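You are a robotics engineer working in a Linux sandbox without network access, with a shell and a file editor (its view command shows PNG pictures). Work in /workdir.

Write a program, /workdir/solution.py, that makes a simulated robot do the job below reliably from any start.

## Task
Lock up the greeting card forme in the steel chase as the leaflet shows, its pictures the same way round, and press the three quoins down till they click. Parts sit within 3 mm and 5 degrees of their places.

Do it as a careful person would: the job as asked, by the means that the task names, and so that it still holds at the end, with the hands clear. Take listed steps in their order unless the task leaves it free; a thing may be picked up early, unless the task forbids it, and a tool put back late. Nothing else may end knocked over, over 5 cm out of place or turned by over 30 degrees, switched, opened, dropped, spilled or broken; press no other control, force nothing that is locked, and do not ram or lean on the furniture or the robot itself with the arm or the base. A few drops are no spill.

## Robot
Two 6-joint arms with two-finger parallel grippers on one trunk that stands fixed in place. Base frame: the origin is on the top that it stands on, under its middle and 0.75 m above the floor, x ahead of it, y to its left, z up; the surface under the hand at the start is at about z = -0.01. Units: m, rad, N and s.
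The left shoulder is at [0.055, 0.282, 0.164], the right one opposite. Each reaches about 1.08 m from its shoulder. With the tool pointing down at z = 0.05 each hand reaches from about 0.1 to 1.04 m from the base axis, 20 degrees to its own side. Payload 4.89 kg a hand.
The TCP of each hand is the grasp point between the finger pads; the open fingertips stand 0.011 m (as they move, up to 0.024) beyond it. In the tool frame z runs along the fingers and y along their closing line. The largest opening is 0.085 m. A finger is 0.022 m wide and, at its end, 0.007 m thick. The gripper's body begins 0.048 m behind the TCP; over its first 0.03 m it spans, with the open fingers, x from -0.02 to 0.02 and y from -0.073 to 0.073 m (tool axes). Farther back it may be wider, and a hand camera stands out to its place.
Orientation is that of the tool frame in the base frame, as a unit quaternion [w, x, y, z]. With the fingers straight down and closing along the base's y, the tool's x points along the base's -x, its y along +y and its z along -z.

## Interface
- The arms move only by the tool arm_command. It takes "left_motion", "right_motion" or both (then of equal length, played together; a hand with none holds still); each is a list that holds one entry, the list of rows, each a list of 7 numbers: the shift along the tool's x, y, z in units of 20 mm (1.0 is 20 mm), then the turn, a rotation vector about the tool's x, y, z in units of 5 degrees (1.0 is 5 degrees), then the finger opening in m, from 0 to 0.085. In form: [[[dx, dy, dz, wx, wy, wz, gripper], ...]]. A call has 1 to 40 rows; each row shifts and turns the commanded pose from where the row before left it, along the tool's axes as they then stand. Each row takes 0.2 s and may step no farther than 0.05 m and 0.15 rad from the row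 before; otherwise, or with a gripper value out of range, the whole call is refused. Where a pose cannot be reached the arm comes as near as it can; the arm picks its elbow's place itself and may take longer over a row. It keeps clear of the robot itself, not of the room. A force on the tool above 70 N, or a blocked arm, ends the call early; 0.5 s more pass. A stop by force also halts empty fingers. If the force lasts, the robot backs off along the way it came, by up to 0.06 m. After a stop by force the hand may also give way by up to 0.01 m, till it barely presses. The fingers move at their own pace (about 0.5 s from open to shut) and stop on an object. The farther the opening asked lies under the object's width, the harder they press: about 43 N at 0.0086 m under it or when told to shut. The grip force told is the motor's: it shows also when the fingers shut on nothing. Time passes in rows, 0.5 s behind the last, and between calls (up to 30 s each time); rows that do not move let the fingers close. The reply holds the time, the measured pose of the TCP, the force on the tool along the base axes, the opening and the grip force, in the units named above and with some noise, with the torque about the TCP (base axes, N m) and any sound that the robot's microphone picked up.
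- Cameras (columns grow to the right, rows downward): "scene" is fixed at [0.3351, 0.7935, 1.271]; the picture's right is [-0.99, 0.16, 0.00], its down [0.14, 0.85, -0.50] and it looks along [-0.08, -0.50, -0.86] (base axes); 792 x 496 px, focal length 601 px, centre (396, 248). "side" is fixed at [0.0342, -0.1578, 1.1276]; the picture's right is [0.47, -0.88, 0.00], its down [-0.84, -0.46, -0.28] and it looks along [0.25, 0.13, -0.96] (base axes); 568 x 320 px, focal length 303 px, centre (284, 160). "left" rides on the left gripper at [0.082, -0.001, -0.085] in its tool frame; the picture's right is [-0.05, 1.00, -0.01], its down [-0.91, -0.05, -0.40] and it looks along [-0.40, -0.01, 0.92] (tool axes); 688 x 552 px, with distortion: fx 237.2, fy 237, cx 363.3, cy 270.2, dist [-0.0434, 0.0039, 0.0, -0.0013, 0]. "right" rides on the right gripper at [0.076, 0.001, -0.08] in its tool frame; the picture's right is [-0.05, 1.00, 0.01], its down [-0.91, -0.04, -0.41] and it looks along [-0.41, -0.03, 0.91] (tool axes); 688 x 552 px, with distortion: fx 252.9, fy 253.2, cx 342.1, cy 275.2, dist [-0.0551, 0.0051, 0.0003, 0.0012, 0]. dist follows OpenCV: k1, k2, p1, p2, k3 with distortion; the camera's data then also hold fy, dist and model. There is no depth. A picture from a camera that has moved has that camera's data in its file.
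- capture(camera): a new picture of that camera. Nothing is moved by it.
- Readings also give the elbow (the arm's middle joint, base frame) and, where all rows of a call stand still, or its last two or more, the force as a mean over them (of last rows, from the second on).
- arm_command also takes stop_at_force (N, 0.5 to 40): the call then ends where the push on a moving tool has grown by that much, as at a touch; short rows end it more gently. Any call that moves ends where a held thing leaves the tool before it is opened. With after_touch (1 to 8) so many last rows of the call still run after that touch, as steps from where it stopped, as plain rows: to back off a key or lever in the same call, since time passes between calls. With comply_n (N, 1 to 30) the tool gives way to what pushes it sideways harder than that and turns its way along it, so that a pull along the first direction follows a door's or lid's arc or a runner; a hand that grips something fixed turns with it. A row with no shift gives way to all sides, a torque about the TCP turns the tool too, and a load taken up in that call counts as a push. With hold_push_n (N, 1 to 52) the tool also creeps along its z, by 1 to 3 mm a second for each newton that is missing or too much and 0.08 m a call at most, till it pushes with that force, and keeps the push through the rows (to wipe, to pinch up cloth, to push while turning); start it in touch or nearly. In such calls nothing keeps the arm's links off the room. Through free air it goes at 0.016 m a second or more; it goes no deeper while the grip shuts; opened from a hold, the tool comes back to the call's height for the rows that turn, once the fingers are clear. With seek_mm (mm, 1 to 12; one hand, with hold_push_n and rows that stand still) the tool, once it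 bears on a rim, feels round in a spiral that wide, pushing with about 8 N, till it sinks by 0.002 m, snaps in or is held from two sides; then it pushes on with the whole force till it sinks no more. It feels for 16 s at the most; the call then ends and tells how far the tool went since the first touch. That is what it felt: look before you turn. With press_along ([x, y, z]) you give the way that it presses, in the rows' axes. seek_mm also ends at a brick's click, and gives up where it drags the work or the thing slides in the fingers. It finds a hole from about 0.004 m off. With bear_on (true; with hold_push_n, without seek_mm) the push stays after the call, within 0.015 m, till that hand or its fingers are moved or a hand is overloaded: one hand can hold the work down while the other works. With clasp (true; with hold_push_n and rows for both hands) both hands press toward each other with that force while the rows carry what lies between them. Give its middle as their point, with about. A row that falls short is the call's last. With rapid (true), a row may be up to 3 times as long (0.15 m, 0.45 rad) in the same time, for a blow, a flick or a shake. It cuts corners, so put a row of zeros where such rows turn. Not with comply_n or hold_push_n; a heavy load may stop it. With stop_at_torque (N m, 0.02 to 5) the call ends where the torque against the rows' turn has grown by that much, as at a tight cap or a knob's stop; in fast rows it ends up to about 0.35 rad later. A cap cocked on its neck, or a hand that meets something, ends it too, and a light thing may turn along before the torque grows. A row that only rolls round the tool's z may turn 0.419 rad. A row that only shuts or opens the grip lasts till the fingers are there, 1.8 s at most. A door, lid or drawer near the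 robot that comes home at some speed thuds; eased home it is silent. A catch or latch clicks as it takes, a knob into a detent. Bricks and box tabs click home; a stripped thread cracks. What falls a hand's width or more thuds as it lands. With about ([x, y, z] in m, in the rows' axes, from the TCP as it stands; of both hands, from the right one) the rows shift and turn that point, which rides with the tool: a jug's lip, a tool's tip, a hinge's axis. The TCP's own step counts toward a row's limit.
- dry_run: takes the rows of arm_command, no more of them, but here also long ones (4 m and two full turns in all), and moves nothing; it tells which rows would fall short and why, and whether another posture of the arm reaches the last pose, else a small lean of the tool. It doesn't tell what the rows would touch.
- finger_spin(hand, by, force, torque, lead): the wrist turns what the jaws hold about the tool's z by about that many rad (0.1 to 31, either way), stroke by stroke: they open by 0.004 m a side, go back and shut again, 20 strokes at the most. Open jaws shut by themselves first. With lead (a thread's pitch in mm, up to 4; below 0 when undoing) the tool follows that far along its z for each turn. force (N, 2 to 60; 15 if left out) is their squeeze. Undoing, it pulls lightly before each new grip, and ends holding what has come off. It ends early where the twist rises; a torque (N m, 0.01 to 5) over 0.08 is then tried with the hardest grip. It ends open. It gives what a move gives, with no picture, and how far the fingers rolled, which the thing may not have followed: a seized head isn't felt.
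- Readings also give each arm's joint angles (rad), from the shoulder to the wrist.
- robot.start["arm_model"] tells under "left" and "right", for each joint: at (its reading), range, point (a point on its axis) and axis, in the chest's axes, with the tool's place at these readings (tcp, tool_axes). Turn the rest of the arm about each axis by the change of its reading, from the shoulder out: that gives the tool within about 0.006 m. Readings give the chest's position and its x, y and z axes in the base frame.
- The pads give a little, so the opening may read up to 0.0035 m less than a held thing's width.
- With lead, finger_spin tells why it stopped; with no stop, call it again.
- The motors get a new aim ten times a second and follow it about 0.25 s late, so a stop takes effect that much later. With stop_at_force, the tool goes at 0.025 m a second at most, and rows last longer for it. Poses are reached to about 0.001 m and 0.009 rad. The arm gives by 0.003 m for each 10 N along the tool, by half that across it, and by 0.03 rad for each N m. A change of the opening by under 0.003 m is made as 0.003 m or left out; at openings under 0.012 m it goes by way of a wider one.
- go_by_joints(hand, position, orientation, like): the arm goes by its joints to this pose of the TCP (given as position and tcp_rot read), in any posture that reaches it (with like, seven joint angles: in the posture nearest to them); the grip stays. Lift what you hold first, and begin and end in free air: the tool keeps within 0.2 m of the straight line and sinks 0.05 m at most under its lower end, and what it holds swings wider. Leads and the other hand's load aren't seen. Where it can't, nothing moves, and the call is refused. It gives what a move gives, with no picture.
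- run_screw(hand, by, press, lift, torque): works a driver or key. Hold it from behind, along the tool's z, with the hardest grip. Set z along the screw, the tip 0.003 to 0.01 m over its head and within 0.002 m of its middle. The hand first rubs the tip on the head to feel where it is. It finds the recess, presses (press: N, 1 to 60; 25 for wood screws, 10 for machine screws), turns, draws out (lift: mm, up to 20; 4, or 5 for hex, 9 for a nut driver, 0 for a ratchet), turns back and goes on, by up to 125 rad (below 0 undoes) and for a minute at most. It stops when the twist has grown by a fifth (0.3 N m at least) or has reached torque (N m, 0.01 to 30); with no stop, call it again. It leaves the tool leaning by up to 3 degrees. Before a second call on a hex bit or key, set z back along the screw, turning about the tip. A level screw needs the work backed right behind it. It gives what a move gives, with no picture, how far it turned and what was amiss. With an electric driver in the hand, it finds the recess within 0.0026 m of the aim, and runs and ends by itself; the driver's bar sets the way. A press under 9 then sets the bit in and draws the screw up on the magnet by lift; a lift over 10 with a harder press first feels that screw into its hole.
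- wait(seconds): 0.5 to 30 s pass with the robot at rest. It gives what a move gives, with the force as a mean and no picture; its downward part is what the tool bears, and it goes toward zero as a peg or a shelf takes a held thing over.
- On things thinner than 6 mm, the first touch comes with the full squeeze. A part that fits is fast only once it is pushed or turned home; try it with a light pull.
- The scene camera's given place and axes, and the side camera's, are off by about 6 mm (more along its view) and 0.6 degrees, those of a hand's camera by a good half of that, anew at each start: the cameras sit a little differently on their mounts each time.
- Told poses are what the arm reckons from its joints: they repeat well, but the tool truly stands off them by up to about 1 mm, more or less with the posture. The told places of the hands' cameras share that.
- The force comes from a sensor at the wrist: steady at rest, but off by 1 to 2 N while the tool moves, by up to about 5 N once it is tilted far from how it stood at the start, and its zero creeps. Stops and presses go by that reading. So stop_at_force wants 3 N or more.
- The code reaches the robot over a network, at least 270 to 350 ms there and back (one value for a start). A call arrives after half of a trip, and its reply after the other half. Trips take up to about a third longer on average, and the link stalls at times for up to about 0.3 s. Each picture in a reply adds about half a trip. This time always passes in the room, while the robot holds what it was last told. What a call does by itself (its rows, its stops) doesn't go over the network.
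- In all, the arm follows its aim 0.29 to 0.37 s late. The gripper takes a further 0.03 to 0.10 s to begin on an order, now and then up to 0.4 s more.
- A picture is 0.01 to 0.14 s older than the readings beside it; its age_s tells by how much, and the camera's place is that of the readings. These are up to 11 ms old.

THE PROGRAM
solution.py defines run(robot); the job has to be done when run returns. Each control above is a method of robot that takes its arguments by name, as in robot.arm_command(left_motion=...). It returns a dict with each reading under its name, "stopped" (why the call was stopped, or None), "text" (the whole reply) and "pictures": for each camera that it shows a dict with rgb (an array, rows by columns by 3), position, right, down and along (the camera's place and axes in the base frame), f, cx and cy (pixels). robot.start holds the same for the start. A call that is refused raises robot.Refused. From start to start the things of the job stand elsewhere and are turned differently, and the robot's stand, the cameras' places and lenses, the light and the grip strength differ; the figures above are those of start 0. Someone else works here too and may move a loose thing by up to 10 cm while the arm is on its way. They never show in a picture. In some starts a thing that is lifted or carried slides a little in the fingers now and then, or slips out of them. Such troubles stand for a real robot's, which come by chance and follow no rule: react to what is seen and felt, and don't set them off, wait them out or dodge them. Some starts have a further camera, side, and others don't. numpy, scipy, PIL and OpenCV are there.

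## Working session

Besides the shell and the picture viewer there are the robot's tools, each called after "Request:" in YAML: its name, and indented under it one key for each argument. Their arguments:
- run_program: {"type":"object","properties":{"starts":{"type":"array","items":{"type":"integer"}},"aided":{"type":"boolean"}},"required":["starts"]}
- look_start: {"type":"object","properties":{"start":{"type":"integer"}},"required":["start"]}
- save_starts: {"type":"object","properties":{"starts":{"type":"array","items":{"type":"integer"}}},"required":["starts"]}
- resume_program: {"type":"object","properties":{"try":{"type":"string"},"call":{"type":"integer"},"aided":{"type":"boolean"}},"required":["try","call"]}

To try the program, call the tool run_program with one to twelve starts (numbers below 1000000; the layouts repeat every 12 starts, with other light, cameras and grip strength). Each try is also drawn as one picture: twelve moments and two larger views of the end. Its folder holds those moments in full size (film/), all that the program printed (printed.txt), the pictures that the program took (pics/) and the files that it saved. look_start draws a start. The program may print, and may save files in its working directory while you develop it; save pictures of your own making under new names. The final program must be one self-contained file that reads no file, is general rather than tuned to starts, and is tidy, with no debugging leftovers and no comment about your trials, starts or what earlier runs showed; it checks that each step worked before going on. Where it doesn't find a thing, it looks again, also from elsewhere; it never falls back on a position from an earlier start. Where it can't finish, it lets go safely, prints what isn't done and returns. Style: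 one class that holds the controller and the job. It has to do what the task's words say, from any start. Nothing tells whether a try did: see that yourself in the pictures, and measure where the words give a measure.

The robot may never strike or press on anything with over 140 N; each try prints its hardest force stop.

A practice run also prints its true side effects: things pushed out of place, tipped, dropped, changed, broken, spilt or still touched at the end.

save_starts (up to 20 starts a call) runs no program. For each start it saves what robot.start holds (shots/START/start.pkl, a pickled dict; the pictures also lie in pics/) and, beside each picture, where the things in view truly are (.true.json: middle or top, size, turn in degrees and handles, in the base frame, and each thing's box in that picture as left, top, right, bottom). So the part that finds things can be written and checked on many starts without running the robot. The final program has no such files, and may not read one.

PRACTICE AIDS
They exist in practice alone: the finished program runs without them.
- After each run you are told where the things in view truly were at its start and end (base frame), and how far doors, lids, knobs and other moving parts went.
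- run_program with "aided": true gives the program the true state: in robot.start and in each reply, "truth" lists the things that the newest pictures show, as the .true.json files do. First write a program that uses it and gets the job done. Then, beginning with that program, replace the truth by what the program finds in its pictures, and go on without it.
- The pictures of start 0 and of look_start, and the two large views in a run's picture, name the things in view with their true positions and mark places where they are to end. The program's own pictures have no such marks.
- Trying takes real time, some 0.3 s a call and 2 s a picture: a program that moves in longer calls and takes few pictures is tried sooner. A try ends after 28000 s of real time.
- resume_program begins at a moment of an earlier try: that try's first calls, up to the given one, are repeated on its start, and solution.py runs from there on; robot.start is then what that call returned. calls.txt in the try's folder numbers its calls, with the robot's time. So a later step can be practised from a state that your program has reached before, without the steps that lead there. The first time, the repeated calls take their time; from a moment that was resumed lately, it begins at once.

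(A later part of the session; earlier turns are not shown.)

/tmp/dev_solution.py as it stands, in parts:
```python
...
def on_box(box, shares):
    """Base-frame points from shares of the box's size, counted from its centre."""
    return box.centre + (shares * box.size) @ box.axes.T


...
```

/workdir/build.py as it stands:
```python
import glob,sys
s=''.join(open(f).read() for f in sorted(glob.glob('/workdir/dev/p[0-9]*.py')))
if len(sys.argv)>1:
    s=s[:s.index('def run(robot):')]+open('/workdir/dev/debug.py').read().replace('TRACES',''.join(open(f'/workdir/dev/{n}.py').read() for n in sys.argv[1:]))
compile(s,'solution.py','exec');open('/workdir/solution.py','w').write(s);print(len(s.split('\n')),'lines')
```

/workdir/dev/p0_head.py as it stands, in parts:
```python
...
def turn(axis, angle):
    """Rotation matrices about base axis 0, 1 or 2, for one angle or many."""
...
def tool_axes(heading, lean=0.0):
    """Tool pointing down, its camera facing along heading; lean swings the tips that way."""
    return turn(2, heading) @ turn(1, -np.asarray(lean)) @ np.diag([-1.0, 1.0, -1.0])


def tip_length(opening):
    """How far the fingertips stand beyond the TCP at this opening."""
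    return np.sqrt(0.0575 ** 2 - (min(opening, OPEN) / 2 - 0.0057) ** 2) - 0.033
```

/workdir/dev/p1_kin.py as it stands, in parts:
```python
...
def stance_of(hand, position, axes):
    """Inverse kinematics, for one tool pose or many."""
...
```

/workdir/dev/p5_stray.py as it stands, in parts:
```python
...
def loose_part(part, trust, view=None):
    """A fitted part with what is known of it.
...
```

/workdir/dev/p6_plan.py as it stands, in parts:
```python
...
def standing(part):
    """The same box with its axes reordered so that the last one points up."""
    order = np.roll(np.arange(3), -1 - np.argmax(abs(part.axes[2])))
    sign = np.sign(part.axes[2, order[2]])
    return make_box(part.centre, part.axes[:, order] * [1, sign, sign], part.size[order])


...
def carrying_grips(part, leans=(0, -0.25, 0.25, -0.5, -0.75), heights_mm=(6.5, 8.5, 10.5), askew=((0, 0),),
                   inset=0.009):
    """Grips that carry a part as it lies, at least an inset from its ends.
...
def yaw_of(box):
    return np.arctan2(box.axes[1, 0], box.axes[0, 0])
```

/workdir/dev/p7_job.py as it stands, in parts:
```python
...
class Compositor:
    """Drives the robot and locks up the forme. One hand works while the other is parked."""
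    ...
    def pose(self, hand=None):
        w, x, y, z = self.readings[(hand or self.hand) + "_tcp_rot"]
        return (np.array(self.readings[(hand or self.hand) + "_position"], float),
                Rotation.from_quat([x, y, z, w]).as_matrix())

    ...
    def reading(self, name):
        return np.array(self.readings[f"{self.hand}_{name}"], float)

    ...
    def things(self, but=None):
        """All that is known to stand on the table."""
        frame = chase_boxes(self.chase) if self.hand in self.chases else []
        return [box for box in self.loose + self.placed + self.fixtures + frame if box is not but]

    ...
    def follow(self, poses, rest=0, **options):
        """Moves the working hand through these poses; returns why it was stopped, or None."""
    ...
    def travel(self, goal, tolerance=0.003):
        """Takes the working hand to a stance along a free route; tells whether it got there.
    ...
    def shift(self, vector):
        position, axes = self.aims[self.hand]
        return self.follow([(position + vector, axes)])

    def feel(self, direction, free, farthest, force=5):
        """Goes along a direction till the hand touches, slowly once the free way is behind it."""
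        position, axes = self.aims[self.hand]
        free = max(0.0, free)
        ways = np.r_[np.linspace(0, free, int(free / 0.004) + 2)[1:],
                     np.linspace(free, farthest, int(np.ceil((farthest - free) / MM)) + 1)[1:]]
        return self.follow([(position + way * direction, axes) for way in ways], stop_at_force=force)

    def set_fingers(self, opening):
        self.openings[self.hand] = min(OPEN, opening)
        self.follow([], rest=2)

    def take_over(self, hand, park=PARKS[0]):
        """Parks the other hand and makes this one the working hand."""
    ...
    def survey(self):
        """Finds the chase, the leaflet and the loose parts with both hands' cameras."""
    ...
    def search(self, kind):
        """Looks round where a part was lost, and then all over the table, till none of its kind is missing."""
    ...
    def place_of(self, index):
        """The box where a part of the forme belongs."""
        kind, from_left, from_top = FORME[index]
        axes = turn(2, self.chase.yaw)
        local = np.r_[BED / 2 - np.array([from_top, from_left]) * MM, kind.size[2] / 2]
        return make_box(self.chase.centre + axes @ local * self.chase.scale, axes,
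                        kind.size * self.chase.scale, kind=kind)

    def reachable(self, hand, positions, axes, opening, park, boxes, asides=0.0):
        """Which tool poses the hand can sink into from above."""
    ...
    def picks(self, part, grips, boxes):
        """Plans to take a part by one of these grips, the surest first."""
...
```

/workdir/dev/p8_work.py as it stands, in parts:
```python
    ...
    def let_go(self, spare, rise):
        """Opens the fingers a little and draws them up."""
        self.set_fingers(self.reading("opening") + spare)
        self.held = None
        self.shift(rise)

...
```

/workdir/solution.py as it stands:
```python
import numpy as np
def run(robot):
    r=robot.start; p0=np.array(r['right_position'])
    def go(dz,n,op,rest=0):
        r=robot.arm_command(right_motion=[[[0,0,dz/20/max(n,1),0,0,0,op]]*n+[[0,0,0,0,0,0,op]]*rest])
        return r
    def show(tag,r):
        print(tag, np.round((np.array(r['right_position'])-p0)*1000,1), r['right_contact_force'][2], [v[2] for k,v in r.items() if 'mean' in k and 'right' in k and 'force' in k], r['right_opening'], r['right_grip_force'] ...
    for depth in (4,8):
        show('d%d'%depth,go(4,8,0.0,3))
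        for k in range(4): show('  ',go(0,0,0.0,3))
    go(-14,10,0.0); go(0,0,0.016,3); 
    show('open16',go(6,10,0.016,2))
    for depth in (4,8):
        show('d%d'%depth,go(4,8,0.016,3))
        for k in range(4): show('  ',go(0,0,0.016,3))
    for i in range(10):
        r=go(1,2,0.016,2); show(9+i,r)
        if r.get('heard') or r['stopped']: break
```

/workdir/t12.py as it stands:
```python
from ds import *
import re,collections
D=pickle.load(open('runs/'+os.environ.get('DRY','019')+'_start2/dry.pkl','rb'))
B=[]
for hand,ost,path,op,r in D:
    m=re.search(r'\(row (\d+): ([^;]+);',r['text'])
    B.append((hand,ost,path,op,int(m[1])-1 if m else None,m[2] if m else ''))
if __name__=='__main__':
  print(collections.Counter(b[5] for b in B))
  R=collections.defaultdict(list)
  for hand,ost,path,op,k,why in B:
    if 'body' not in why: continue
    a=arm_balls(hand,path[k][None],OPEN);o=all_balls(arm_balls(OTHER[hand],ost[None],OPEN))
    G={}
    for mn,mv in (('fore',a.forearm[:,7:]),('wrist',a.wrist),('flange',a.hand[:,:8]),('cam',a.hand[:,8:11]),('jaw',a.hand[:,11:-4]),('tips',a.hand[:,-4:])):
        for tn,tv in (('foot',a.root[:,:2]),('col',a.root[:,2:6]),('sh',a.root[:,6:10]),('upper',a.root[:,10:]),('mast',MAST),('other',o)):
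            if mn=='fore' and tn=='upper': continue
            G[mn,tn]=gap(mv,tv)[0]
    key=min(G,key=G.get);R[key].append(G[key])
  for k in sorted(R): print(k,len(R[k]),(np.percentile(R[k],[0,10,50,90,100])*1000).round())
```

Request:
resume_program:
  try: "040_start404"
  call: 496

```text
start 404: the program ran to its end; ended at 1475 s after 32 calls; force stops 0; side effects: fq front0 is still touched; picture: runs/042_start404/film.png
truly, at the start (base frame, m): long wooden stick middle [0.045, -0.109, 0.0], turned -144.0 degrees; copper lantern die middle [0.411, -0.286, 0.004], turned 171.0 degrees; green spacer middle [0.322, -0.441, 0.001], turned -85.0 degrees; big brass die middle [0.374, -0.582, 0.004], turned 26.0 degrees; green spacer middle [0.407, -0.349, 0.001], turned -168.0 degrees; copper lantern die middle [0.392, -0.144, 0.004], turned 5.0 degrees; long wooden stick middle [0.164, 0.082, 0.0], turned -33.0 degrees; black quad middle [0.098, -0.306, 0.001], turned 165.0 degrees; long brass die middle [0.339, -0.351, 0.004], turned 142.0 degrees; small coin die middle [0.208, -0.364, 0.004], turned 123.0 degrees; black quad middle [0.229, -0.437, 0.001], turned -169.0 degrees; long wooden stick middle [0.271, 0.133, 0.0], turned 94.0 degrees; dark side stick middle [0.173, -0.199, 0.0], turned -173.0 degrees; red spring quoin middle [0.226, 0.344, 0.002], turned -108.0 degrees; red spring quoin middle [0.463, 0.045, 0.002], turned 59.0 degrees; blue spring quoin middle [0.346, 0.119, 0.002], turned -174.0 degrees
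truly, at the end (base frame, m): long wooden stick middle [0.284, -0.127, 0.005], turned -85.0 degrees; copper lantern die middle [0.321, -0.187, 0.008], turned -85.0 degrees; green spacer middle [0.318, -0.162, 0.006], turned -85.0 degrees; big brass die middle [0.315, -0.124, 0.008], turned -85.0 degrees; green spacer middle [0.311, -0.085, 0.006], turned 95.0 degrees; copper lantern die middle [0.309, -0.061, 0.008], turned -85.0 degrees; long wooden stick middle [0.345, -0.121, 0.005], turned -85.0 degrees; black quad middle [0.272, -0.198, 0.006], turned 95.0 degrees; long brass die middle [0.264, -0.117, 0.008], turned -85.0 degrees; small coin die middle [0.269, -0.175, 0.008], turned 95.0 degrees; black quad middle [0.259, -0.06, 0.006], turned -175.0 degrees; long wooden stick middle [0.246, -0.131, 0.005], turned 95.0 degrees; dark side stick middle [0.303, -0.215, 0.005], turned 95.0 degrees; red spring quoin middle [0.228, -0.177, 0.006], turned -85.0 degrees; red spring quoin middle [0.22, -0.093, 0.006], turned -84.0 degrees; blue spring quoin middle [0.306, -0.236, 0.008], turned 95.0 degrees
d4 [ 0.1  0.4 -0.3] 11.7 [12.48] 0.0 13.9  
   [ 0.3 -0.1 -0.2] 9.4 [12.34] 0.0 14.4  
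   [ 0.3 -0.1 -0.2] 4.2 [12.16] 0.0 14.0  
   [ 0.3 -0.1 -0.2] 6.8 [12.06] 0.0 13.2  
   [ 0.4 -0.1 -0.3] 19.1 [12.55] 0.0 13.8  
d8 [ 0.4  0.1 -0.5] 32.7 [21.29] 0.0 14.1  
   [ 0.2  0.1 -0.3] 11.2 [21.25] 0.0 14.2  
   [ 0.4  0.1 -0.5] 32.2 [21.87] 0.0 14.3  
   [ 0.2  0.1 -0.3] 12.4 [21.2] 0.0 13.8  
   [ 0.3  0.1 -0.5] 31.1 [21.59] 0.0 13.9  
open16 [-0.4 -0.1  0.3] 0.3 [0.29] 0.016 0.0  
d4 [ 0.1  0.3 -0.8] 13.5 [10.03] 0.016 0.1  
   [ 0.1  0.3 -0.7] 9.5 [9.99] 0.016 0.2  
   [ 0.1  0.3 -0.7] 10.0 [9.97] 0.016 0.0  
   [ 0.1  0.3 -0.7] 9.8 [9.98] 0.016 0.1  
   [ 0.1  0.3 -0.7] 10.0 [9.95] 0.016 0.1  
d8 [ 0.3  0.2 -0.9] 22.0 [21.99] 0.0165 1.1  
   [ 0.3  0.2 -0.9] 22.1 [21.94] 0.0165 0.7  
   [ 0.3  0.2 -0.9] 21.9 [21.95] 0.0165 0.8  
   [ 0.3  0.2 -0.9] 22.0 [21.93] 0.0165 1.1  
   [ 0.3  0.2 -0.9] 21.9 [21.93] 0.0165 0.8  
9 [ 0.4  0.5 -0.9] 25.0 [24.91] 0.0168 2.0  
10 [ 0.4  0.4 -1. ] 27.8 [27.75] 0.0168 1.6  
11 [ 1.4  0.7 -0.8] 26.1 [30.27] 0.0115 0.9  
12 [ 1.   0.8 -0.7] 33.0 [32.33] 0.0095 5.8  
13 [ 1.2  0.9 -1. ] 34.6 [34.84] 0.0132 2.4  
14 [ 1.4  0.9 -1. ] 39.2 [39.0] 0.0132 2.4  
15 [ 1.1  0.9 -1.1] 41.9 [41.76] 0.0135 2.7  
16 [ 1.6  0.9 -1.2] 45.2 [44.97] 0.014 4.1  
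17 [ 1.1  0.4 -2.3] 45.9 [46.28] 0.014 3.8 snap
```

```bash
cd /workdir && cat mkresume.py | cut -c1-260 && python mkresume.py 040_start404 483 && cat > dev/exp.py <<'E'
def experiment(s):
    s.survey()
    while len(s.placed) < 16: s.placed.append(loose_part(Record(**vars(s.place_of(len(s.placed))), score=.9, sight=1), 2.0))
    s.loose = []
    for quoin in s.placed[-3:]:
        grips = [g for g in carrying_grips(quoin, heights_mm=(11,)) if g.width == quoin.size.max()]
        plan = next(s.picks(quoin, grips, s.things(quoin)), None)
        print(quoin.kind.name, plan and (plan.hand, round(plan.cost, 2), plan.opening, plan.axes[2].round(2)))
        s.take_over(plan.hand, plan.park); s.openings[s.hand] = plan.opening
        s.travel(stance_of(s.hand, plan.position + LIFT, plan.axes), MM)
        s.feel(-UP, LIFT[2] - MM, LIFT[2], 7)
        s.set_fingers(0.0)
        (top, axes), clicks = s.aims[s.hand], s.clicks
        out = []
        for depths in np.arange(1, 61).reshape(-1, 4) * MM / 2:
            stopped = s.follow([(top - depth * UP, axes) for depth in depths])
            out.append('%.0fN/%.1f%s' % (s.reading('contact_force')[2], 1000 * (top - s.pose()[0])[2], '*' * (s.clicks - clicks)))
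            if stopped or s.reading('contact_force')[2] > 57 or (top - s.pose()[0])[2] > 4 * MM: break
        print(s.reading('grip_force'), ' '.join(out), stopped)
        s.follow([(position, axes) for position in np.linspace(s.aims[s.hand][0], s.pose()[0] - MM * UP, 12)], rest=1)
        print('eased', s.reading('contact_force'))
        s.let_go(4 * MM, LIFT)
    print(s.clicks)
Compositor.work = experiment
E
python build.py traces resume exp
```

```text
import sys,pickle,base64
run,n=sys.argv[1],int(sys.argv[2])
V=[v for v in pickle.load(open(f'runs/{run}/views.pkl','rb')) if v['n']<=n];v=V[-1]
D=dict(chases={u['hand']:u['chase'] for u in V if u['chase']},**{k:v[k] for k in('hand','placed','loose','fixtures','held')})
open('dev/resume.py','w').write(f'''
import base64
def resumed(s):
    D = pickle.loads(base64.b64decode({base64.b64encode(pickle.dumps(D))!r})); K = {{k.name: k for k in KINDS}}
    s.robot.n = {n}; s.chases, s.hand, s.fixtures = D['chases'], D['hand'], D['fixtures']
    for k in ('placed', 'loose'): setattr(s, k, [make_box(c, a, z, kind=K[n], trust=0.6, range=0.4, view=None, score=0.9, sight=1, fallen=False, examined=False, gauged=False, clicked=False, misses=0) for n, c, a, z in D[k]])
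    if D['held']:
        g = Record(**D['held'][2]); s.hold(part_at(Record(kind=K[D['held'][0]], size=D['held'][1]), g, *s.pose()), g); s.openings[s.hand] = g.width - 0.009
    s.loose = [p for p in s.loose if p.kind.name != {sys.argv[3] if len(sys.argv)>3 else ''!r}]; s.lost_at = s.pose()[0]
Compositor.survey = resumed
''')
2189 lines
```

Request:
resume_program:
  try: "040_start404"
  call: 483

```text
start 404: the program ran to its end; ended at 1457 s after 33 calls; force stops 0; side effects: none; picture: runs/043_start404/film.png
truly, at the start (base frame, m): long wooden stick middle [0.045, -0.109, 0.0], turned -144.0 degrees; copper lantern die middle [0.411, -0.286, 0.004], turned 171.0 degrees; green spacer middle [0.322, -0.441, 0.001], turned -85.0 degrees; big brass die middle [0.374, -0.582, 0.004], turned 26.0 degrees; green spacer middle [0.407, -0.349, 0.001], turned -168.0 degrees; copper lantern die middle [0.392, -0.144, 0.004], turned 5.0 degrees; long wooden stick middle [0.164, 0.082, 0.0], turned -33.0 degrees; black quad middle [0.098, -0.306, 0.001], turned 165.0 degrees; long brass die middle [0.339, -0.351, 0.004], turned 142.0 degrees; small coin die middle [0.208, -0.364, 0.004], turned 123.0 degrees; black quad middle [0.229, -0.437, 0.001], turned -169.0 degrees; long wooden stick middle [0.271, 0.133, 0.0], turned 94.0 degrees; dark side stick middle [0.173, -0.199, 0.0], turned -173.0 degrees; red spring quoin middle [0.226, 0.344, 0.002], turned -108.0 degrees; red spring quoin middle [0.463, 0.045, 0.002], turned 59.0 degrees; blue spring quoin middle [0.346, 0.119, 0.002], turned -174.0 degrees
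truly, at the end (base frame, m): long wooden stick middle [0.284, -0.127, 0.005], turned -85.0 degrees; copper lantern die middle [0.321, -0.187, 0.008], turned -85.0 degrees; green spacer middle [0.318, -0.162, 0.006], turned -85.0 degrees; big brass die middle [0.315, -0.124, 0.008], turned -85.0 degrees; green spacer middle [0.311, -0.085, 0.006], turned 95.0 degrees; copper lantern die middle [0.309, -0.061, 0.008], turned -85.0 degrees; long wooden stick middle [0.345, -0.121, 0.005], turned -85.0 degrees; black quad middle [0.272, -0.198, 0.006], turned 95.0 degrees; long brass die middle [0.264, -0.117, 0.008], turned -85.0 degrees; small coin die middle [0.269, -0.175, 0.008], turned 95.0 degrees; black quad middle [0.259, -0.06, 0.006], turned -175.0 degrees; long wooden stick middle [0.246, -0.131, 0.005], turned 95.0 degrees; dark side stick middle [0.303, -0.215, 0.005], turned 95.0 degrees; red spring quoin middle [0.228, -0.177, 0.008], turned -85.0 degrees; red spring quoin middle [0.22, -0.092, 0.008], turned -84.0 degrees; blue spring quoin middle [0.305, -0.236, 0.008], turned 95.0 degrees
red quoin ('right', np.float64(2.68), np.float64(0.0605), array([ 0.,  0., -1.]))
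24.0 6N/-0.1 12N/-0.1 17N/0.6 17N/2.0 17N/3.6 19N/6.1 None
eased [-1.3 -3.6  7.5]
red quoin ('right', np.float64(2.35), np.float64(0.0684), array([ 0.,  0., -1.]))
23.3 7N/1.3 7N/2.0 17N/3.3 17N/4.6 None
eased [ 2.8 -0.6  3.9]
blue quoin ('right', np.float64(2.35), np.float64(0.0587), array([ 0.,  0., -1.]))
23.9 3N/0.5 18N/1.0 17N/1.9 18N/3.2 18N/5.2 None
eased [-3.  -0.2 10.8]
0
calls 516 pictures 0 cpu 0 clock 1456.8
```

```bash
cd /workdir && cat > dev/exp.py <<'E'
def experiment(s):
    s.survey()
    while len(s.placed) < 16: s.placed.append(loose_part(Record(**vars(s.place_of(len(s.placed))), score=.9, sight=1), 2.0))
    s.loose = []
    def onto(quoin, opening, single=False):
        box = standing(quoin); top = on_box(box, UP / 2)
        axes = tool_axes(yaw_of(box) + np.pi / 2 * np.argmin(box.size[:2]) + np.array([0, np.pi]))
        positions = top - axes[..., 2] * tip_length(opening) + single * axes[..., 1] * (opening / 2 + 0.0035)
        i = np.flatnonzero(s.reachable(s.hand, positions, axes, opening, PARKS[0], s.things(quoin)))[0]
        s.openings[s.hand] = opening
        s.travel(stance_of(s.hand, positions[i] + 0.03 * UP, axes[i]), MM)
        s.feel(-UP, 0.02, 0.036, 4)
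    def load(tag):
        (top, axes), clicks = s.aims[s.hand], s.clicks
        out = []
        for depths in np.arange(1, 61).reshape(-1, 6) * MM / 2:
            stopped = s.follow([(top - depth * UP, axes) for depth in depths], rest=2)
            f = []
            for k in range(4):
                stopped = stopped or s.follow([], rest=2); f.append(s.reading('contact_force')[2])
            mean = [v[2] for k, v in s.readings.items() if 'mean' in k and s.hand in k and 'force' in k] or [0]
            out.append('%.0f~%.0f/%.1f/%.0f%s' % (mean[0], np.ptp(f), 1000 * (top - s.pose()[0])[2], 1000 * s.reading('opening'), '*' * (s.clicks - clicks)))
            if stopped or mean[0] > 46: break
        print(tag, ' '.join(out), stopped)
        s.follow([(position, axes) for position in np.linspace(s.aims[s.hand][0], top + 3 * MM * UP, 12)], rest=1)
        s.shift(LIFT)
    for k, opening in enumerate((0.012, 0.02, 0.024, 0.03, 0.016, 0.005, 0.0)):
        quoin = s.placed[13 + k % 3]
        onto(quoin, opening); load(opening)
    print(s.clicks)
Compositor.work = experiment
E
python build.py traces resume exp
```

```text
2196 lines
```

Request:
resume_program:
  try: "040_start404"
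  call: 483

```text
start 404: the program ran to its end; ended at 1888 s after 276 calls; force stops 0; side effects: none; picture: runs/044_start404/film.png
truly, at the start (base frame, m): long wooden stick middle [0.045, -0.109, 0.0], turned -144.0 degrees; copper lantern die middle [0.411, -0.286, 0.004], turned 171.0 degrees; green spacer middle [0.322, -0.441, 0.001], turned -85.0 degrees; big brass die middle [0.374, -0.582, 0.004], turned 26.0 degrees; green spacer middle [0.407, -0.349, 0.001], turned -168.0 degrees; copper lantern die middle [0.392, -0.144, 0.004], turned 5.0 degrees; long wooden stick middle [0.164, 0.082, 0.0], turned -33.0 degrees; black quad middle [0.098, -0.306, 0.001], turned 165.0 degrees; long brass die middle [0.339, -0.351, 0.004], turned 142.0 degrees; small coin die middle [0.208, -0.364, 0.004], turned 123.0 degrees; black quad middle [0.229, -0.437, 0.001], turned -169.0 degrees; long wooden stick middle [0.271, 0.133, 0.0], turned 94.0 degrees; dark side stick middle [0.173, -0.199, 0.0], turned -173.0 degrees; red spring quoin middle [0.226, 0.344, 0.002], turned -108.0 degrees; red spring quoin middle [0.463, 0.045, 0.002], turned 59.0 degrees; blue spring quoin middle [0.346, 0.119, 0.002], turned -174.0 degrees
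truly, at the end (base frame, m): long wooden stick middle [0.284, -0.127, 0.005], turned -85.0 degrees; copper lantern die middle [0.321, -0.187, 0.008], turned -85.0 degrees; green spacer middle [0.318, -0.162, 0.006], turned -85.0 degrees; big brass die middle [0.315, -0.124, 0.008], turned -85.0 degrees; green spacer middle [0.311, -0.085, 0.006], turned 95.0 degrees; copper lantern die middle [0.309, -0.061, 0.008], turned -85.0 degrees; long wooden stick middle [0.345, -0.121, 0.005], turned -85.0 degrees; black quad middle [0.272, -0.198, 0.006], turned 95.0 degrees; long brass die middle [0.264, -0.117, 0.008], turned -85.0 degrees; small coin die middle [0.269, -0.175, 0.008], turned 95.0 degrees; black quad middle [0.259, -0.06, 0.006], turned -175.0 degrees; long wooden stick middle [0.246, -0.131, 0.005], turned 95.0 degrees; dark side stick middle [0.303, -0.215, 0.005], turned 95.0 degrees; red spring quoin middle [0.228, -0.177, 0.006], turned -85.0 degrees; red spring quoin middle [0.22, -0.093, 0.006], turned -84.0 degrees; blue spring quoin middle [0.305, -0.236, 0.006], turned 95.0 degrees
0.012 10~0/0.2/12 18~0/0.4/12 24~0/0.6/12 30~0/1.6/13* 38~0/1.7/8* 47~0/1.7/8* None
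0.02 9~7/0.3/20 19~0/0.6/21 22~0/1.2/20 21~6/5.1/27 26~0/6.0/28 10~0/14.9/50 8~0/18.5/56 7~0/21.3/63 7~0/25.2/73 6~0/28.6/81 None
0.024 9~0/0.3/24 18~0/0.5/25 26~0/0.8/22 32~0/1.1/22 22~1/8.2/36 9~0/15.1/50 8~0/18.2/56 7~0/22.5/66 6~0/25.2/73 6~0/28.2/79 None
0.03 10~0/0.2/30 16~0/-0.3/24 stopped in row 2 (right hand): the held thing left the tool; the commanded pose is now the measured one
0.016 9~0/0.2/16 18~0/0.4/16 24~0/0.8/17 32~0/1.0/14 41~0/1.2/15 13~0/13.9/45* 9~0/17.6/52* 7~0/21.1/58* 7~0/25.0/70* 6~0/28.5/78* None
0.005 9~0/0.2/6 17~13/0.8/0 23~10/0.8/0 32~0/1.0/0 40~0/1.4/0 49~0/2.1/0* None
0.0 9~0/0.2/0 18~0/0.3/0 27~0/0.4/0 36~0/0.5/0 42~0/0.5/0 51~0/0.4/0 None
3
calls 759 pictures 0 cpu 1 clock 1888.2
```

```bash
cd /workdir && python - <<'E'
s=open('dev/exp.py').read()
s=s[:s.index("    for k, opening in enumerate")]+'''    import re
    quoin = s.placed[13]
    onto(quoin, 0.0); load(0.0); onto(quoin, 0.0)
    top, axes = s.aims[s.hand]
    for v in (0.02, 0.03, 0.04, 0.05):
        out = []
        for k in range(20):
            up = 3 * v * 0.2 - 0.008 + s.rng.uniform(0, 0.004)
            s.aims[s.hand] = s.pose() if out and out[-1] else s.aims[s.hand]
            s.follow([(top + up * UP, axes)], rest=1)
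            stopped = s.follow([(top + (up - v * 0.2 * i) * UP, axes) for i in (1, 2, 3)])
            out.append(int(re.search(r'at (\\d+) N', stopped).group(1)) if stopped else 0)
            if out[-1] > 100: break
        print(v, out)
        if max(out) > 90: break
    s.shift(LIFT)
Compositor.work = experiment
'''
open('dev/exp2.py','w').write(s)
E
python build.py traces resume exp2
```

```text
2208 lines
```

Request:
resume_program:
  try: "040_start404"
  call: 483

```text
start 404: the program ran to its end; ended at 1688 s after 197 calls; force stops 7, the hardest at 70 N; side effects: none; picture: runs/045_start404/film.png
truly, at the start (base frame, m): long wooden stick middle [0.045, -0.109, 0.0], turned -144.0 degrees; copper lantern die middle [0.411, -0.286, 0.004], turned 171.0 degrees; green spacer middle [0.322, -0.441, 0.001], turned -85.0 degrees; big brass die middle [0.374, -0.582, 0.004], turned 26.0 degrees; green spacer middle [0.407, -0.349, 0.001], turned -168.0 degrees; copper lantern die middle [0.392, -0.144, 0.004], turned 5.0 degrees; long wooden stick middle [0.164, 0.082, 0.0], turned -33.0 degrees; black quad middle [0.098, -0.306, 0.001], turned 165.0 degrees; long brass die middle [0.339, -0.351, 0.004], turned 142.0 degrees; small coin die middle [0.208, -0.364, 0.004], turned 123.0 degrees; black quad middle [0.229, -0.437, 0.001], turned -169.0 degrees; long wooden stick middle [0.271, 0.133, 0.0], turned 94.0 degrees; dark side stick middle [0.173, -0.199, 0.0], turned -173.0 degrees; red spring quoin middle [0.226, 0.344, 0.002], turned -108.0 degrees; red spring quoin middle [0.463, 0.045, 0.002], turned 59.0 degrees; blue spring quoin middle [0.346, 0.119, 0.002], turned -174.0 degrees
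truly, at the end (base frame, m): long wooden stick middle [0.284, -0.127, 0.005], turned -85.0 degrees; copper lantern die middle [0.321, -0.187, 0.008], turned -85.0 degrees; green spacer middle [0.318, -0.162, 0.006], turned -85.0 degrees; big brass die middle [0.315, -0.124, 0.008], turned -85.0 degrees; green spacer middle [0.311, -0.085, 0.006], turned 95.0 degrees; copper lantern die middle [0.309, -0.061, 0.008], turned -85.0 degrees; long wooden stick middle [0.345, -0.121, 0.005], turned -85.0 degrees; black quad middle [0.272, -0.198, 0.006], turned 95.0 degrees; long brass die middle [0.264, -0.117, 0.008], turned -85.0 degrees; small coin die middle [0.269, -0.175, 0.008], turned 95.0 degrees; black quad middle [0.259, -0.06, 0.006], turned -175.0 degrees; long wooden stick middle [0.246, -0.131, 0.005], turned 95.0 degrees; dark side stick middle [0.303, -0.215, 0.005], turned 95.0 degrees; red spring quoin middle [0.228, -0.178, 0.008], turned -85.0 degrees; red spring quoin middle [0.22, -0.093, 0.006], turned -84.0 degrees; blue spring quoin middle [0.306, -0.236, 0.008], turned 95.0 degrees
0.0 9~0/0.3/0 18~0/0.5/0 24~0/0.5/0 31~0/1.8/0* 39~0/1.8/0* 48~0/1.9/0* None
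0.02 [0, 0, 0, 0, 0, 0, 0, 0, 0, 0, 0, 0, 0, 0, 0, 0, 0, 0, 0, 0]
0.03 [0, 0, 0, 0, 0, 0, 0, 0, 0, 0, 0, 0, 0, 0, 0, 0, 0, 0, 0, 0]
0.04 [0, 0, 0, 0, 0, 0, 0, 0, 0, 0, 0, 0, 0, 0, 0, 0, 0, 0, 0, 70]
0.05 [0, 70, 70, 0, 0, 0, 0, 0, 0, 70, 0, 0, 70, 0, 70, 0, 0, 0, 0, 70]
calls 680 pictures 0 cpu 0 clock 1688.3
```

```bash
cd /workdir && grep -nE "^ *4[6-9][0-9] " runs/022_start104/log.txt | cut -c1-150 | tail -14; cat > dev/exp3.py <<'E'
def onto(s, quoin, opening, angle, off=(0, 0)):
    box = standing(quoin); top = on_box(box, UP / 2)
    yaw = yaw_of(box) + np.pi / 2 * np.argmax(box.size[:2])
    top = top + turn(2, yaw) @ [*off, 0] * MM
    axes = tool_axes(yaw + np.radians(angle) + np.array([0, np.pi]))
    positions = top - axes[..., 2] * tip_length(opening)
    i = np.flatnonzero(s.reachable(s.hand, positions, axes, opening, PARKS[0], s.things(quoin)))[0]
    s.openings[s.hand] = opening
    s.travel(stance_of(s.hand, positions[i] + 0.03 * UP, axes[i]), MM)
    s.feel(-UP, 0.02, 0.036, 4)
def load(s, most, step=4):
    (top, axes), clicks = s.aims[s.hand], s.clicks
    out = []
    for depths in np.arange(1, 2 * most + 1).reshape(-1, 2 * step) * MM / 2:
        stopped = s.follow([(top - depth * UP, axes) for depth in depths], rest=2)
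        f = []
        for k in range(4):
            stopped = stopped or s.follow([], rest=2); f.append(s.reading('contact_force')[2])
        mean = [v[2] for k, v in s.readings.items() if 'mean' in k and s.hand in k and 'force' in k] or [0]
        out.append('%.0f~%.0f%s' % (mean[0], np.ptp(f), '*' * (s.clicks - clicks)))
        if stopped or s.clicks > clicks: break
    s.follow([(position, axes) for position in np.linspace(s.aims[s.hand][0], top + 3 * MM * UP, 8)], rest=1)
    s.shift(0.027 * UP)
    return ' '.join(out) + (stopped or '')[60:85]
def ready(s):
    s.survey()
    while len(s.placed) < 16: s.placed.append(loose_part(Record(**vars(s.place_of(len(s.placed))), score=.9, sight=1), 2.0))
    s.loose = []
def experiment(s):
    ready(s)
    for k in (14, 15):
        for opening in (0.0, 0.012):
            print(k, opening, ' | '.join('%d%s: %s' % (angle, off, onto(s, s.placed[k], opening, angle, off) or load(s, 8)) for angle in (0, 90) for off in ((0, 0), (2, 0), (0, 2))))
Compositor.work = experiment
E
python build.py traces resume exp3
```

```text
131: 471 REPLY None [] []
132: 475 r touch_top 1.0 
133: 476 REPLY stopped in row 5 (right hand): the force on the tool passed its limit at 106 N (the readings are from after the stop); the commanded po
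134: 477 r press True 
135: 479 r touch_top 1.0 
136: 480 REPLY None [] []
137: 483 r touch_top 1.1 
138: 484 REPLY stopped in row 5 (right hand): the force on the tool passed its limit at 145 N (the readings are from after the stop); the commanded po
139: 485 r press True 
140: 487 r touch_top 1.1 
141: 488 REPLY None [] []
142: 492 r touch_top 1.1 
143: 493 REPLY None ['snap'] []
144: 494 r press True 
2199 lines
```

Request:
resume_program:
  try: "040_start404"
  call: 483

```text
start 404: the program ran to its end; ended at 2046 s after 338 calls; force stops 0; side effects: none; picture: runs/046_start404/film.png
truly, at the start (base frame, m): long wooden stick middle [0.045, -0.109, 0.0], turned -144.0 degrees; copper lantern die middle [0.411, -0.286, 0.004], turned 171.0 degrees; green spacer middle [0.322, -0.441, 0.001], turned -85.0 degrees; big brass die middle [0.374, -0.582, 0.004], turned 26.0 degrees; green spacer middle [0.407, -0.349, 0.001], turned -168.0 degrees; copper lantern die middle [0.392, -0.144, 0.004], turned 5.0 degrees; long wooden stick middle [0.164, 0.082, 0.0], turned -33.0 degrees; black quad middle [0.098, -0.306, 0.001], turned 165.0 degrees; long brass die middle [0.339, -0.351, 0.004], turned 142.0 degrees; small coin die middle [0.208, -0.364, 0.004], turned 123.0 degrees; black quad middle [0.229, -0.437, 0.001], turned -169.0 degrees; long wooden stick middle [0.271, 0.133, 0.0], turned 94.0 degrees; dark side stick middle [0.173, -0.199, 0.0], turned -173.0 degrees; red spring quoin middle [0.226, 0.344, 0.002], turned -108.0 degrees; red spring quoin middle [0.463, 0.045, 0.002], turned 59.0 degrees; blue spring quoin middle [0.346, 0.119, 0.002], turned -174.0 degrees
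truly, at the end (base frame, m): long wooden stick middle [0.284, -0.127, 0.005], turned -85.0 degrees; copper lantern die middle [0.321, -0.187, 0.008], turned -85.0 degrees; green spacer middle [0.318, -0.162, 0.006], turned -85.0 degrees; big brass die middle [0.315, -0.124, 0.008], turned -85.0 degrees; green spacer middle [0.311, -0.085, 0.006], turned 95.0 degrees; copper lantern die middle [0.309, -0.061, 0.008], turned -85.0 degrees; long wooden stick middle [0.345, -0.121, 0.005], turned -85.0 degrees; black quad middle [0.272, -0.198, 0.006], turned 95.0 degrees; long brass die middle [0.264, -0.117, 0.008], turned -85.0 degrees; small coin die middle [0.269, -0.175, 0.008], turned 95.0 degrees; black quad middle [0.259, -0.06, 0.006], turned -175.0 degrees; long wooden stick middle [0.246, -0.131, 0.005], turned 95.0 degrees; dark side stick middle [0.303, -0.215, 0.005], turned 95.0 degrees; red spring quoin middle [0.228, -0.177, 0.008], turned -84.0 degrees; red spring quoin middle [0.22, -0.092, 0.008], turned -84.0 degrees; blue spring quoin middle [0.305, -0.236, 0.008], turned 96.0 degrees
14 0.0 0(0, 0): 12~17 22~26 | 0(2, 0): 13~0 23~0 | 0(0, 2): 13~1 22~0 | 90(0, 0): 13~0 26~0 | 90(2, 0): 13~0 23~0 | 90(0, 2): 13~0 23~0
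14 0.012 0(0, 0): 13~0 25~0 | 0(2, 0): 13~0 25~0 | 0(0, 2): 13~0 25~0 | 90(0, 0): 13~0 23~0 | 90(2, 0): 13~0 23~0 | 90(0, 2): 13~0 25~0
15 0.0 0(0, 0): 13~0 25~0 | 0(2, 0): 12~0 24~0 | 0(0, 2): 13~0 22~0 | 90(0, 0): 13~0 22~0 | 90(2, 0): 13~0 21~0 | 90(0, 2): 11~0 24~0
15 0.012 0(0, 0): 13~0 25~0 | 0(2, 0): 13~11 24~27 | 0(0, 2): 13~15 25~31 | 90(0, 0): 12~0 21~0 | 90(2, 0): 12~0 24~0 | 90(0, 2): 12~0 21~0
calls 821 pictures 0 cpu 1 clock 2045.5
```

```bash
cd /workdir && cat > solution.py <<'E'
import numpy as np
def run(robot):
    r=robot.start; h=min(('left','right'),key=lambda h:r[h+'_position'][2]); z0=r[h+'_position'][2]
    out=[]
    for i in range(12):
        f=[]; note=''
        for k in range(5):
            r=robot.arm_command(**{h+'_motion':[[[0,0,0.5/20,0,0,0,0.0]]*4*(k==0)+[[0.0]*7]*2]})
            f.append(r[h+'_contact_force'][2]); note+=(r.get('heard') or '')+(r['stopped'] or '')[55:85]
            if note: break
        mean=[v[2] for k,v in r.items() if 'mean' in k and h in k and 'force' in k] or [0]
        out.append('%.0f~%.0f/%.1f%s'%(mean[0],np.ptp(f),1000*(z0-r[h+'_position'][2]),note))
        if note: break
    print(' '.join(out)); print([k for k in r if 'mean' in k])
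E
cp solution.py dev/probe_solution.txt
```

```text
(no output)
```

Request:
resume_program:
  try: "040_start409"
  call: 483

```text
start 409: the program ran to its end; ended at 1447 s after 41 calls; force stops 0; side effects: fq front1 is still touched; picture: runs/047_start409/film.png
truly, at the start (base frame, m): long wooden stick middle [0.242, -0.389, -0.001], turned 91.0 degrees; copper lantern die middle [0.402, -0.236, 0.002], turned 64.0 degrees; green spacer middle [0.133, -0.31, 0.0], turned 150.0 degrees; big brass die middle [0.004, -0.192, 0.002], turned 82.0 degrees; green spacer middle [-0.073, -0.347, 0.0], turned 118.0 degrees; copper lantern die middle [0.165, -0.361, 0.002], turned -126.0 degrees; long wooden stick middle [0.125, 0.011, -0.001], turned 64.0 degrees; black quad middle [0.349, 0.091, 0.0], turned 62.0 degrees; long brass die middle [0.511, 0.254, 0.002], turned 3.0 degrees; small coin die middle [0.15, 0.141, 0.002], turned 78.0 degrees; black quad middle [0.076, -0.107, 0.0], turned 119.0 degrees; long wooden stick middle [0.545, 0.128, -0.001], turned -168.0 degrees; dark side stick middle [0.261, 0.126, -0.001], turned 151.0 degrees; red spring quoin middle [0.249, 0.289, 0.0], turned 76.0 degrees; red spring quoin middle [0.362, -0.293, 0.0], turned 18.0 degrees; blue spring quoin middle [0.084, -0.193, 0.0], turned -13.0 degrees
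truly, at the end (base frame, m): long wooden stick middle [0.201, -0.102, 0.004], turned -105.0 degrees; copper lantern die middle [0.283, -0.058, 0.007], turned -105.0 degrees; green spacer middle [0.277, -0.082, 0.005], turned 75.0 degrees; big brass die middle [0.267, -0.119, 0.007], turned -105.0 degrees; green spacer middle [0.258, -0.156, 0.005], turned 75.0 degrees; copper lantern die middle [0.251, -0.179, 0.007], turned -105.0 degrees; long wooden stick middle [0.297, -0.127, 0.004], turned -105.0 degrees; black quad middle [0.237, -0.04, 0.005], turned -15.0 degrees; long brass die middle [0.222, -0.095, 0.007], turned -105.0 degrees; small coin die middle [0.208, -0.151, 0.007], turned 75.0 degrees; black quad middle [0.202, -0.173, 0.005], turned 75.0 degrees; long wooden stick middle [0.238, -0.111, 0.004], turned 75.0 degrees; dark side stick middle [0.226, -0.199, 0.004], turned -105.0 degrees; red spring quoin middle [0.169, -0.139, 0.006], turned -105.0 degrees; red spring quoin middle [0.19, -0.058, 0.005], turned 75.0 degrees; blue spring quoin middle [0.22, -0.22, 0.006], turned -105.0 degrees
7~0/0.1 12~0/0.3 17~0/0.4 22~0/0.4 25~1/0.5 31~0/0.5 35~0/0.6 40~0/0.8 43~0/1.5snap
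['left_mean force', 'right_mean force']
```

Request:
resume_program:
  try: "022_start104"
  call: 483

```text
start 104: the program ran to its end; ended at 1387 s after 32 calls; force stops 1, the hardest at 106 N; side effects: fq front0 is still touched; picture: runs/048_start104/film.png
truly, at the start (base frame, m): long wooden stick middle [0.045, -0.109, 0.0], turned -144.0 degrees; copper lantern die middle [0.411, -0.286, 0.004], turned 171.0 degrees; green spacer middle [0.322, -0.441, 0.001], turned -85.0 degrees; big brass die middle [0.374, -0.582, 0.004], turned 26.0 degrees; green spacer middle [0.407, -0.349, 0.001], turned -168.0 degrees; copper lantern die middle [0.392, -0.144, 0.004], turned 5.0 degrees; long wooden stick middle [0.164, 0.082, 0.0], turned -33.0 degrees; black quad middle [0.098, -0.306, 0.001], turned 165.0 degrees; long brass die middle [0.339, -0.351, 0.004], turned 142.0 degrees; small coin die middle [0.208, -0.364, 0.004], turned 123.0 degrees; black quad middle [0.229, -0.437, 0.001], turned -169.0 degrees; long wooden stick middle [0.271, 0.133, 0.0], turned 94.0 degrees; dark side stick middle [0.173, -0.199, 0.0], turned -173.0 degrees; red spring quoin middle [0.226, 0.344, 0.002], turned -108.0 degrees; red spring quoin middle [0.463, 0.045, 0.002], turned 59.0 degrees; blue spring quoin middle [0.346, 0.119, 0.002], turned -174.0 degrees
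truly, at the end (base frame, m): long wooden stick middle [0.246, -0.131, 0.005], turned -85.0 degrees; copper lantern die middle [0.321, -0.187, 0.008], turned -85.0 degrees; green spacer middle [0.311, -0.085, 0.006], turned -85.0 degrees; big brass die middle [0.315, -0.124, 0.008], turned -85.0 degrees; green spacer middle [0.318, -0.162, 0.006], turned 95.0 degrees; copper lantern die middle [0.309, -0.061, 0.008], turned -85.0 degrees; long wooden stick middle [0.284, -0.127, 0.005], turned -85.0 degrees; black quad middle [0.272, -0.198, 0.006], turned -175.0 degrees; long brass die middle [0.264, -0.117, 0.008], turned -85.0 degrees; small coin die middle [0.269, -0.175, 0.008], turned 95.0 degrees; black quad middle [0.259, -0.06, 0.006], turned -175.0 degrees; long wooden stick middle [0.345, -0.121, 0.005], turned 95.0 degrees; dark side stick middle [0.303, -0.215, 0.005], turned -84.0 degrees; red spring quoin middle [0.228, -0.177, 0.006], turned -84.0 degrees; red spring quoin middle [0.22, -0.093, 0.006], turned -85.0 degrees; blue spring quoin middle [0.306, -0.236, 0.008], turned 95.0 degrees
6~1/0.1 13~0/0.2 19~0/0.4 25~0/0.5 28~0/0.5 35~0/0.6 0~39/1.2snap
['left_mean force', 'right_mean force']
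```

```bash
cd /workdir && grep -n -B3 -A2 "pop" runs/*/log.txt | cut -c1-170 | head -30; sed -n '122,131p' runs/022_start104/log.txt | cut -c1-120; grep -n "def press" -A22 runs/022_start104/solution.py | cut -c1-150
```

```text
runs/022_start105/log.txt-140- 476 l seat 15 True [0.1, -0.3] 
runs/022_start105/log.txt-141- 478 l touch_top 0.9 
runs/022_start105/log.txt-142- 479 REPLY None ['snap'] []
runs/022_start105/log.txt:143: 480 REPLY None ['pop'] []
runs/022_start105/log.txt-144- 480 l press True 
runs/022_start105/log.txt-145- 481 REPLY None ['snap'] []
 450 r measure True score 0.95 sight 1.00 at [-58.0, -23.2] yaw -0.0 
 450 r seat 14 True [0.2, 0.1] 
 452 r look_closely blue quoin True [345.9, 119.4, 1.5] score 0.96 cost 1.7 
 456 r pick True open-width -0.1 rolled False 
 460 r lower short 13.5 
 464 r find_slot True [0.0, -0.9, 2.0] 
 468 r measure True score 0.92 sight 1.00 at [13.6, -89.1] yaw 0.0 
 468 r seat 15 True [0.0, 0.1] 
 470 r touch_top 1.1 
 471 REPLY None [] []
1839:    def press(self, quoin):
1840-        """Presses a quoin down with the shut fingers till it clicks."""
1841-        for force in (38, 52, 52):
1842-            clicks = self.clicks
1843-            if abs(self.touch_top(quoin)) < 0.012:
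1844-                self.follow([], rest=15, hold_push_n=force)
1845-            self.aims[self.hand] = self.pose()
1846-            self.shift(LIFT)
1847-            quoin.clicked |= self.clicks > clicks
1848-            if quoin.clicked:
1849-                return
1850-
1851-    # ------------------------------------------------------------ the whole job
1852-
1853-    def choose(self, kind):
1854-        """The surest loose part of a kind. What the fingers have missed twice counts only as a last resort."""
1855-        self.phantoms += [part for part in self.loose if part.misses > 1]
1856-        self.forget(*self.phantoms)
1857-        while self.searches_left:
1858-            self.search(kind)
1859-            parts = [part for part in self.loose if part.kind is kind]
1860-            if parts:
1861-                return max(parts, key=lambda part: part.trust)
```

```bash
cd /workdir && python - <<'E'
s=open('dev/exp3.py').read()
s=s[:s.index("def experiment")]+'''def snap_it(s, step):
    (top, axes), clicks = s.aims[s.hand], s.clicks
    out = []
    for depths in np.arange(1, 81).reshape(-1, 4) * step * MM:
        stopped = s.follow([(top - depth * UP, axes) for depth in depths])
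        out.append('%.0f' % s.reading('contact_force')[2])
        if stopped or s.clicks > clicks or s.reading('contact_force')[2] > 55: break
    s.follow([(position, axes) for position in np.linspace(s.aims[s.hand][0], top + 3 * MM * UP, 12)])
    s.shift(LIFT)
    return ' '.join(out) + '*' * (s.clicks - clicks) + (stopped or '')[60:85]
def experiment(s):
    ready(s)
    rng = np.random.default_rng()
    if HAND != s.hand: s.take_over(HAND)
    for k in (13, 14, 15):
        step = rng.uniform(0.4, 0.6)
        onto(s, s.placed[k], 0.0, ANGLE)
        print(HAND, ANGLE, k, round(step, 2), snap_it(s, step))
Compositor.work = experiment
HAND, ANGLE = 'right', 0
'''
open('dev/exp4.py','w').write(s)
E
python build.py traces resume exp4
```

```text
2213 lines
```

Request:
resume_program:
  try: "040_start404"
  call: 483

```text
start 404: the program ran to its end; ended at 1378 s after 0 calls; force stops 0; side effects: none; picture: runs/049_start404/film.png
truly, at the start (base frame, m): long wooden stick middle [0.045, -0.109, 0.0], turned -144.0 degrees; copper lantern die middle [0.411, -0.286, 0.004], turned 171.0 degrees; green spacer middle [0.322, -0.441, 0.001], turned -85.0 degrees; big brass die middle [0.374, -0.582, 0.004], turned 26.0 degrees; green spacer middle [0.407, -0.349, 0.001], turned -168.0 degrees; copper lantern die middle [0.392, -0.144, 0.004], turned 5.0 degrees; long wooden stick middle [0.164, 0.082, 0.0], turned -33.0 degrees; black quad middle [0.098, -0.306, 0.001], turned 165.0 degrees; long brass die middle [0.339, -0.351, 0.004], turned 142.0 degrees; small coin die middle [0.208, -0.364, 0.004], turned 123.0 degrees; black quad middle [0.229, -0.437, 0.001], turned -169.0 degrees; long wooden stick middle [0.271, 0.133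, 0.0], turned 94.0 degrees; dark side stick middle [0.173, -0.199, 0.0], turned -173.0 degrees; red spring quoin middle [0.226, 0.344, 0.002], turned -108.0 degrees; red spring quoin middle [0.463, 0.045, 0.002], turned 59.0 degrees; blue spring quoin middle [0.346, 0.119, 0.002], turned -174.0 degrees
truly, at the end (base frame, m): long wooden stick middle [0.284, -0.127, 0.005], turned -85.0 degrees; copper lantern die middle [0.321, -0.187, 0.008], turned -85.0 degrees; green spacer middle [0.318, -0.162, 0.006], turned -85.0 degrees; big brass die middle [0.315, -0.124, 0.008], turned -85.0 degrees; green spacer middle [0.311, -0.085, 0.006], turned 95.0 degrees; copper lantern die middle [0.309, -0.061, 0.008], turned -85.0 degrees; long wooden stick middle [0.345, -0.121, 0.005], turned -85.0 degrees; black quad middle [0.272, -0.198, 0.006], turned 95.0 degrees; long brass die middle [0.264, -0.117, 0.008], turned -85.0 degrees; small coin die middle [0.269, -0.175, 0.008], turned 95.0 degrees; black quad middle [0.259, -0.06, 0.006], turned -175.0 degrees; long wooden stick middle [0.246, -0.131, 0.005], turned 95.0 degrees; dark side stick middle [0.303, -0.215, 0.005], turned 95.0 degrees; red spring quoin middle [0.228, -0.178, 0.008], turned -85.0 degrees; red spring quoin middle [0.22, -0.092, 0.008], turned -84.0 degrees; blue spring quoin middle [0.306, -0.236, 0.008], turned 95.0 degrees
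File "solution.py", line 1626, in reachable
    below, above = stance_of(hand, positions, axes), stance_of(hand, positions + LIFT + asides, axes)
                   ~~~~~~~~~^^^^^^^^^^^^^^^^^^^^^^^
  File "solution.py", line 76, in stance_of
    wrist = position * mirror - HAND * axes[..., 2]
                                ~~~~~^~~~~~~~~~~~~~
numpy._core._exceptions._UFuncNoLoopError: ufunc 'multiply' did not contain a loop with signature matching types (dtype('<U5'), dtype('float64')) -> None

calls 483 pictures 0 cpu 0 clock 1377.4
```

Request:
resume_program:
  try: "040_start404"
  call: 483

```text
start 404: the program ran to its end; ended at 1378 s after 0 calls; force stops 0; side effects: none; picture: runs/050_start404/film.png
truly, at the start (base frame, m): long wooden stick middle [0.045, -0.109, 0.0], turned -144.0 degrees; copper lantern die middle [0.411, -0.286, 0.004], turned 171.0 degrees; green spacer middle [0.322, -0.441, 0.001], turned -85.0 degrees; big brass die middle [0.374, -0.582, 0.004], turned 26.0 degrees; green spacer middle [0.407, -0.349, 0.001], turned -168.0 degrees; copper lantern die middle [0.392, -0.144, 0.004], turned 5.0 degrees; long wooden stick middle [0.164, 0.082, 0.0], turned -33.0 degrees; black quad middle [0.098, -0.306, 0.001], turned 165.0 degrees; long brass die middle [0.339, -0.351, 0.004], turned 142.0 degrees; small coin die middle [0.208, -0.364, 0.004], turned 123.0 degrees; black quad middle [0.229, -0.437, 0.001], turned -169.0 degrees; long wooden stick middle [0.271, 0.133, 0.0], turned 94.0 degrees; dark side stick middle [0.173, -0.199, 0.0], turned -173.0 degrees; red spring quoin middle [0.226, 0.344, 0.002], turned -108.0 degrees; red spring quoin middle [0.463, 0.045, 0.002], turned 59.0 degrees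; blue spring quoin middle [0.346, 0.119, 0.002], turned -174.0 degrees
truly, at the end (base frame, m): long wooden stick middle [0.284, -0.127, 0.005], turned -85.0 degrees; copper lantern die middle [0.321, -0.187, 0.008], turned -85.0 degrees; green spacer middle [0.318, -0.162, 0.006], turned -85.0 degrees; big brass die middle [0.315, -0.124, 0.008], turned -85.0 degrees; green spacer middle [0.311, -0.085, 0.006], turned 95.0 degrees; copper lantern die middle [0.309, -0.061, 0.008], turned -85.0 degrees; long wooden stick middle [0.345, -0.121, 0.005], turned -85.0 degrees; black quad middle [0.272, -0.198, 0.006], turned 95.0 degrees; long brass die middle [0.264, -0.117, 0.008], turned -85.0 degrees; small coin die middle [0.269, -0.175, 0.008], turned 95.0 degrees; black quad middle [0.259, -0.06, 0.006], turned -175.0 degrees; long wooden stick middle [0.246, -0.131, 0.005], turned 95.0 degrees; dark side stick middle [0.303, -0.215, 0.005], turned 95.0 degrees; red spring quoin middle [0.228, -0.178, 0.008], turned -85.0 degrees; red spring quoin middle [0.22, -0.092, 0.008], turned -84.0 degrees; blue spring quoin middle [0.306, -0.236, 0.008], turned 95.0 degrees
File "solution.py", line 1626, in reachable
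    below, above = stance_of(hand, positions, axes), stance_of(hand, positions + LIFT + asides, axes)
                   ~~~~~~~~~^^^^^^^^^^^^^^^^^^^^^^^
  File "solution.py", line 76, in stance_of
    wrist = position * mirror - HAND * axes[..., 2]
                                ~~~~~^~~~~~~~~~~~~~
numpy._core._exceptions._UFuncNoLoopError: ufunc 'multiply' did not contain a loop with signature matching types (dtype('<U5'), dtype('float64')) -> None

calls 483 pictures 0 cpu 0 clock 1377.4
```

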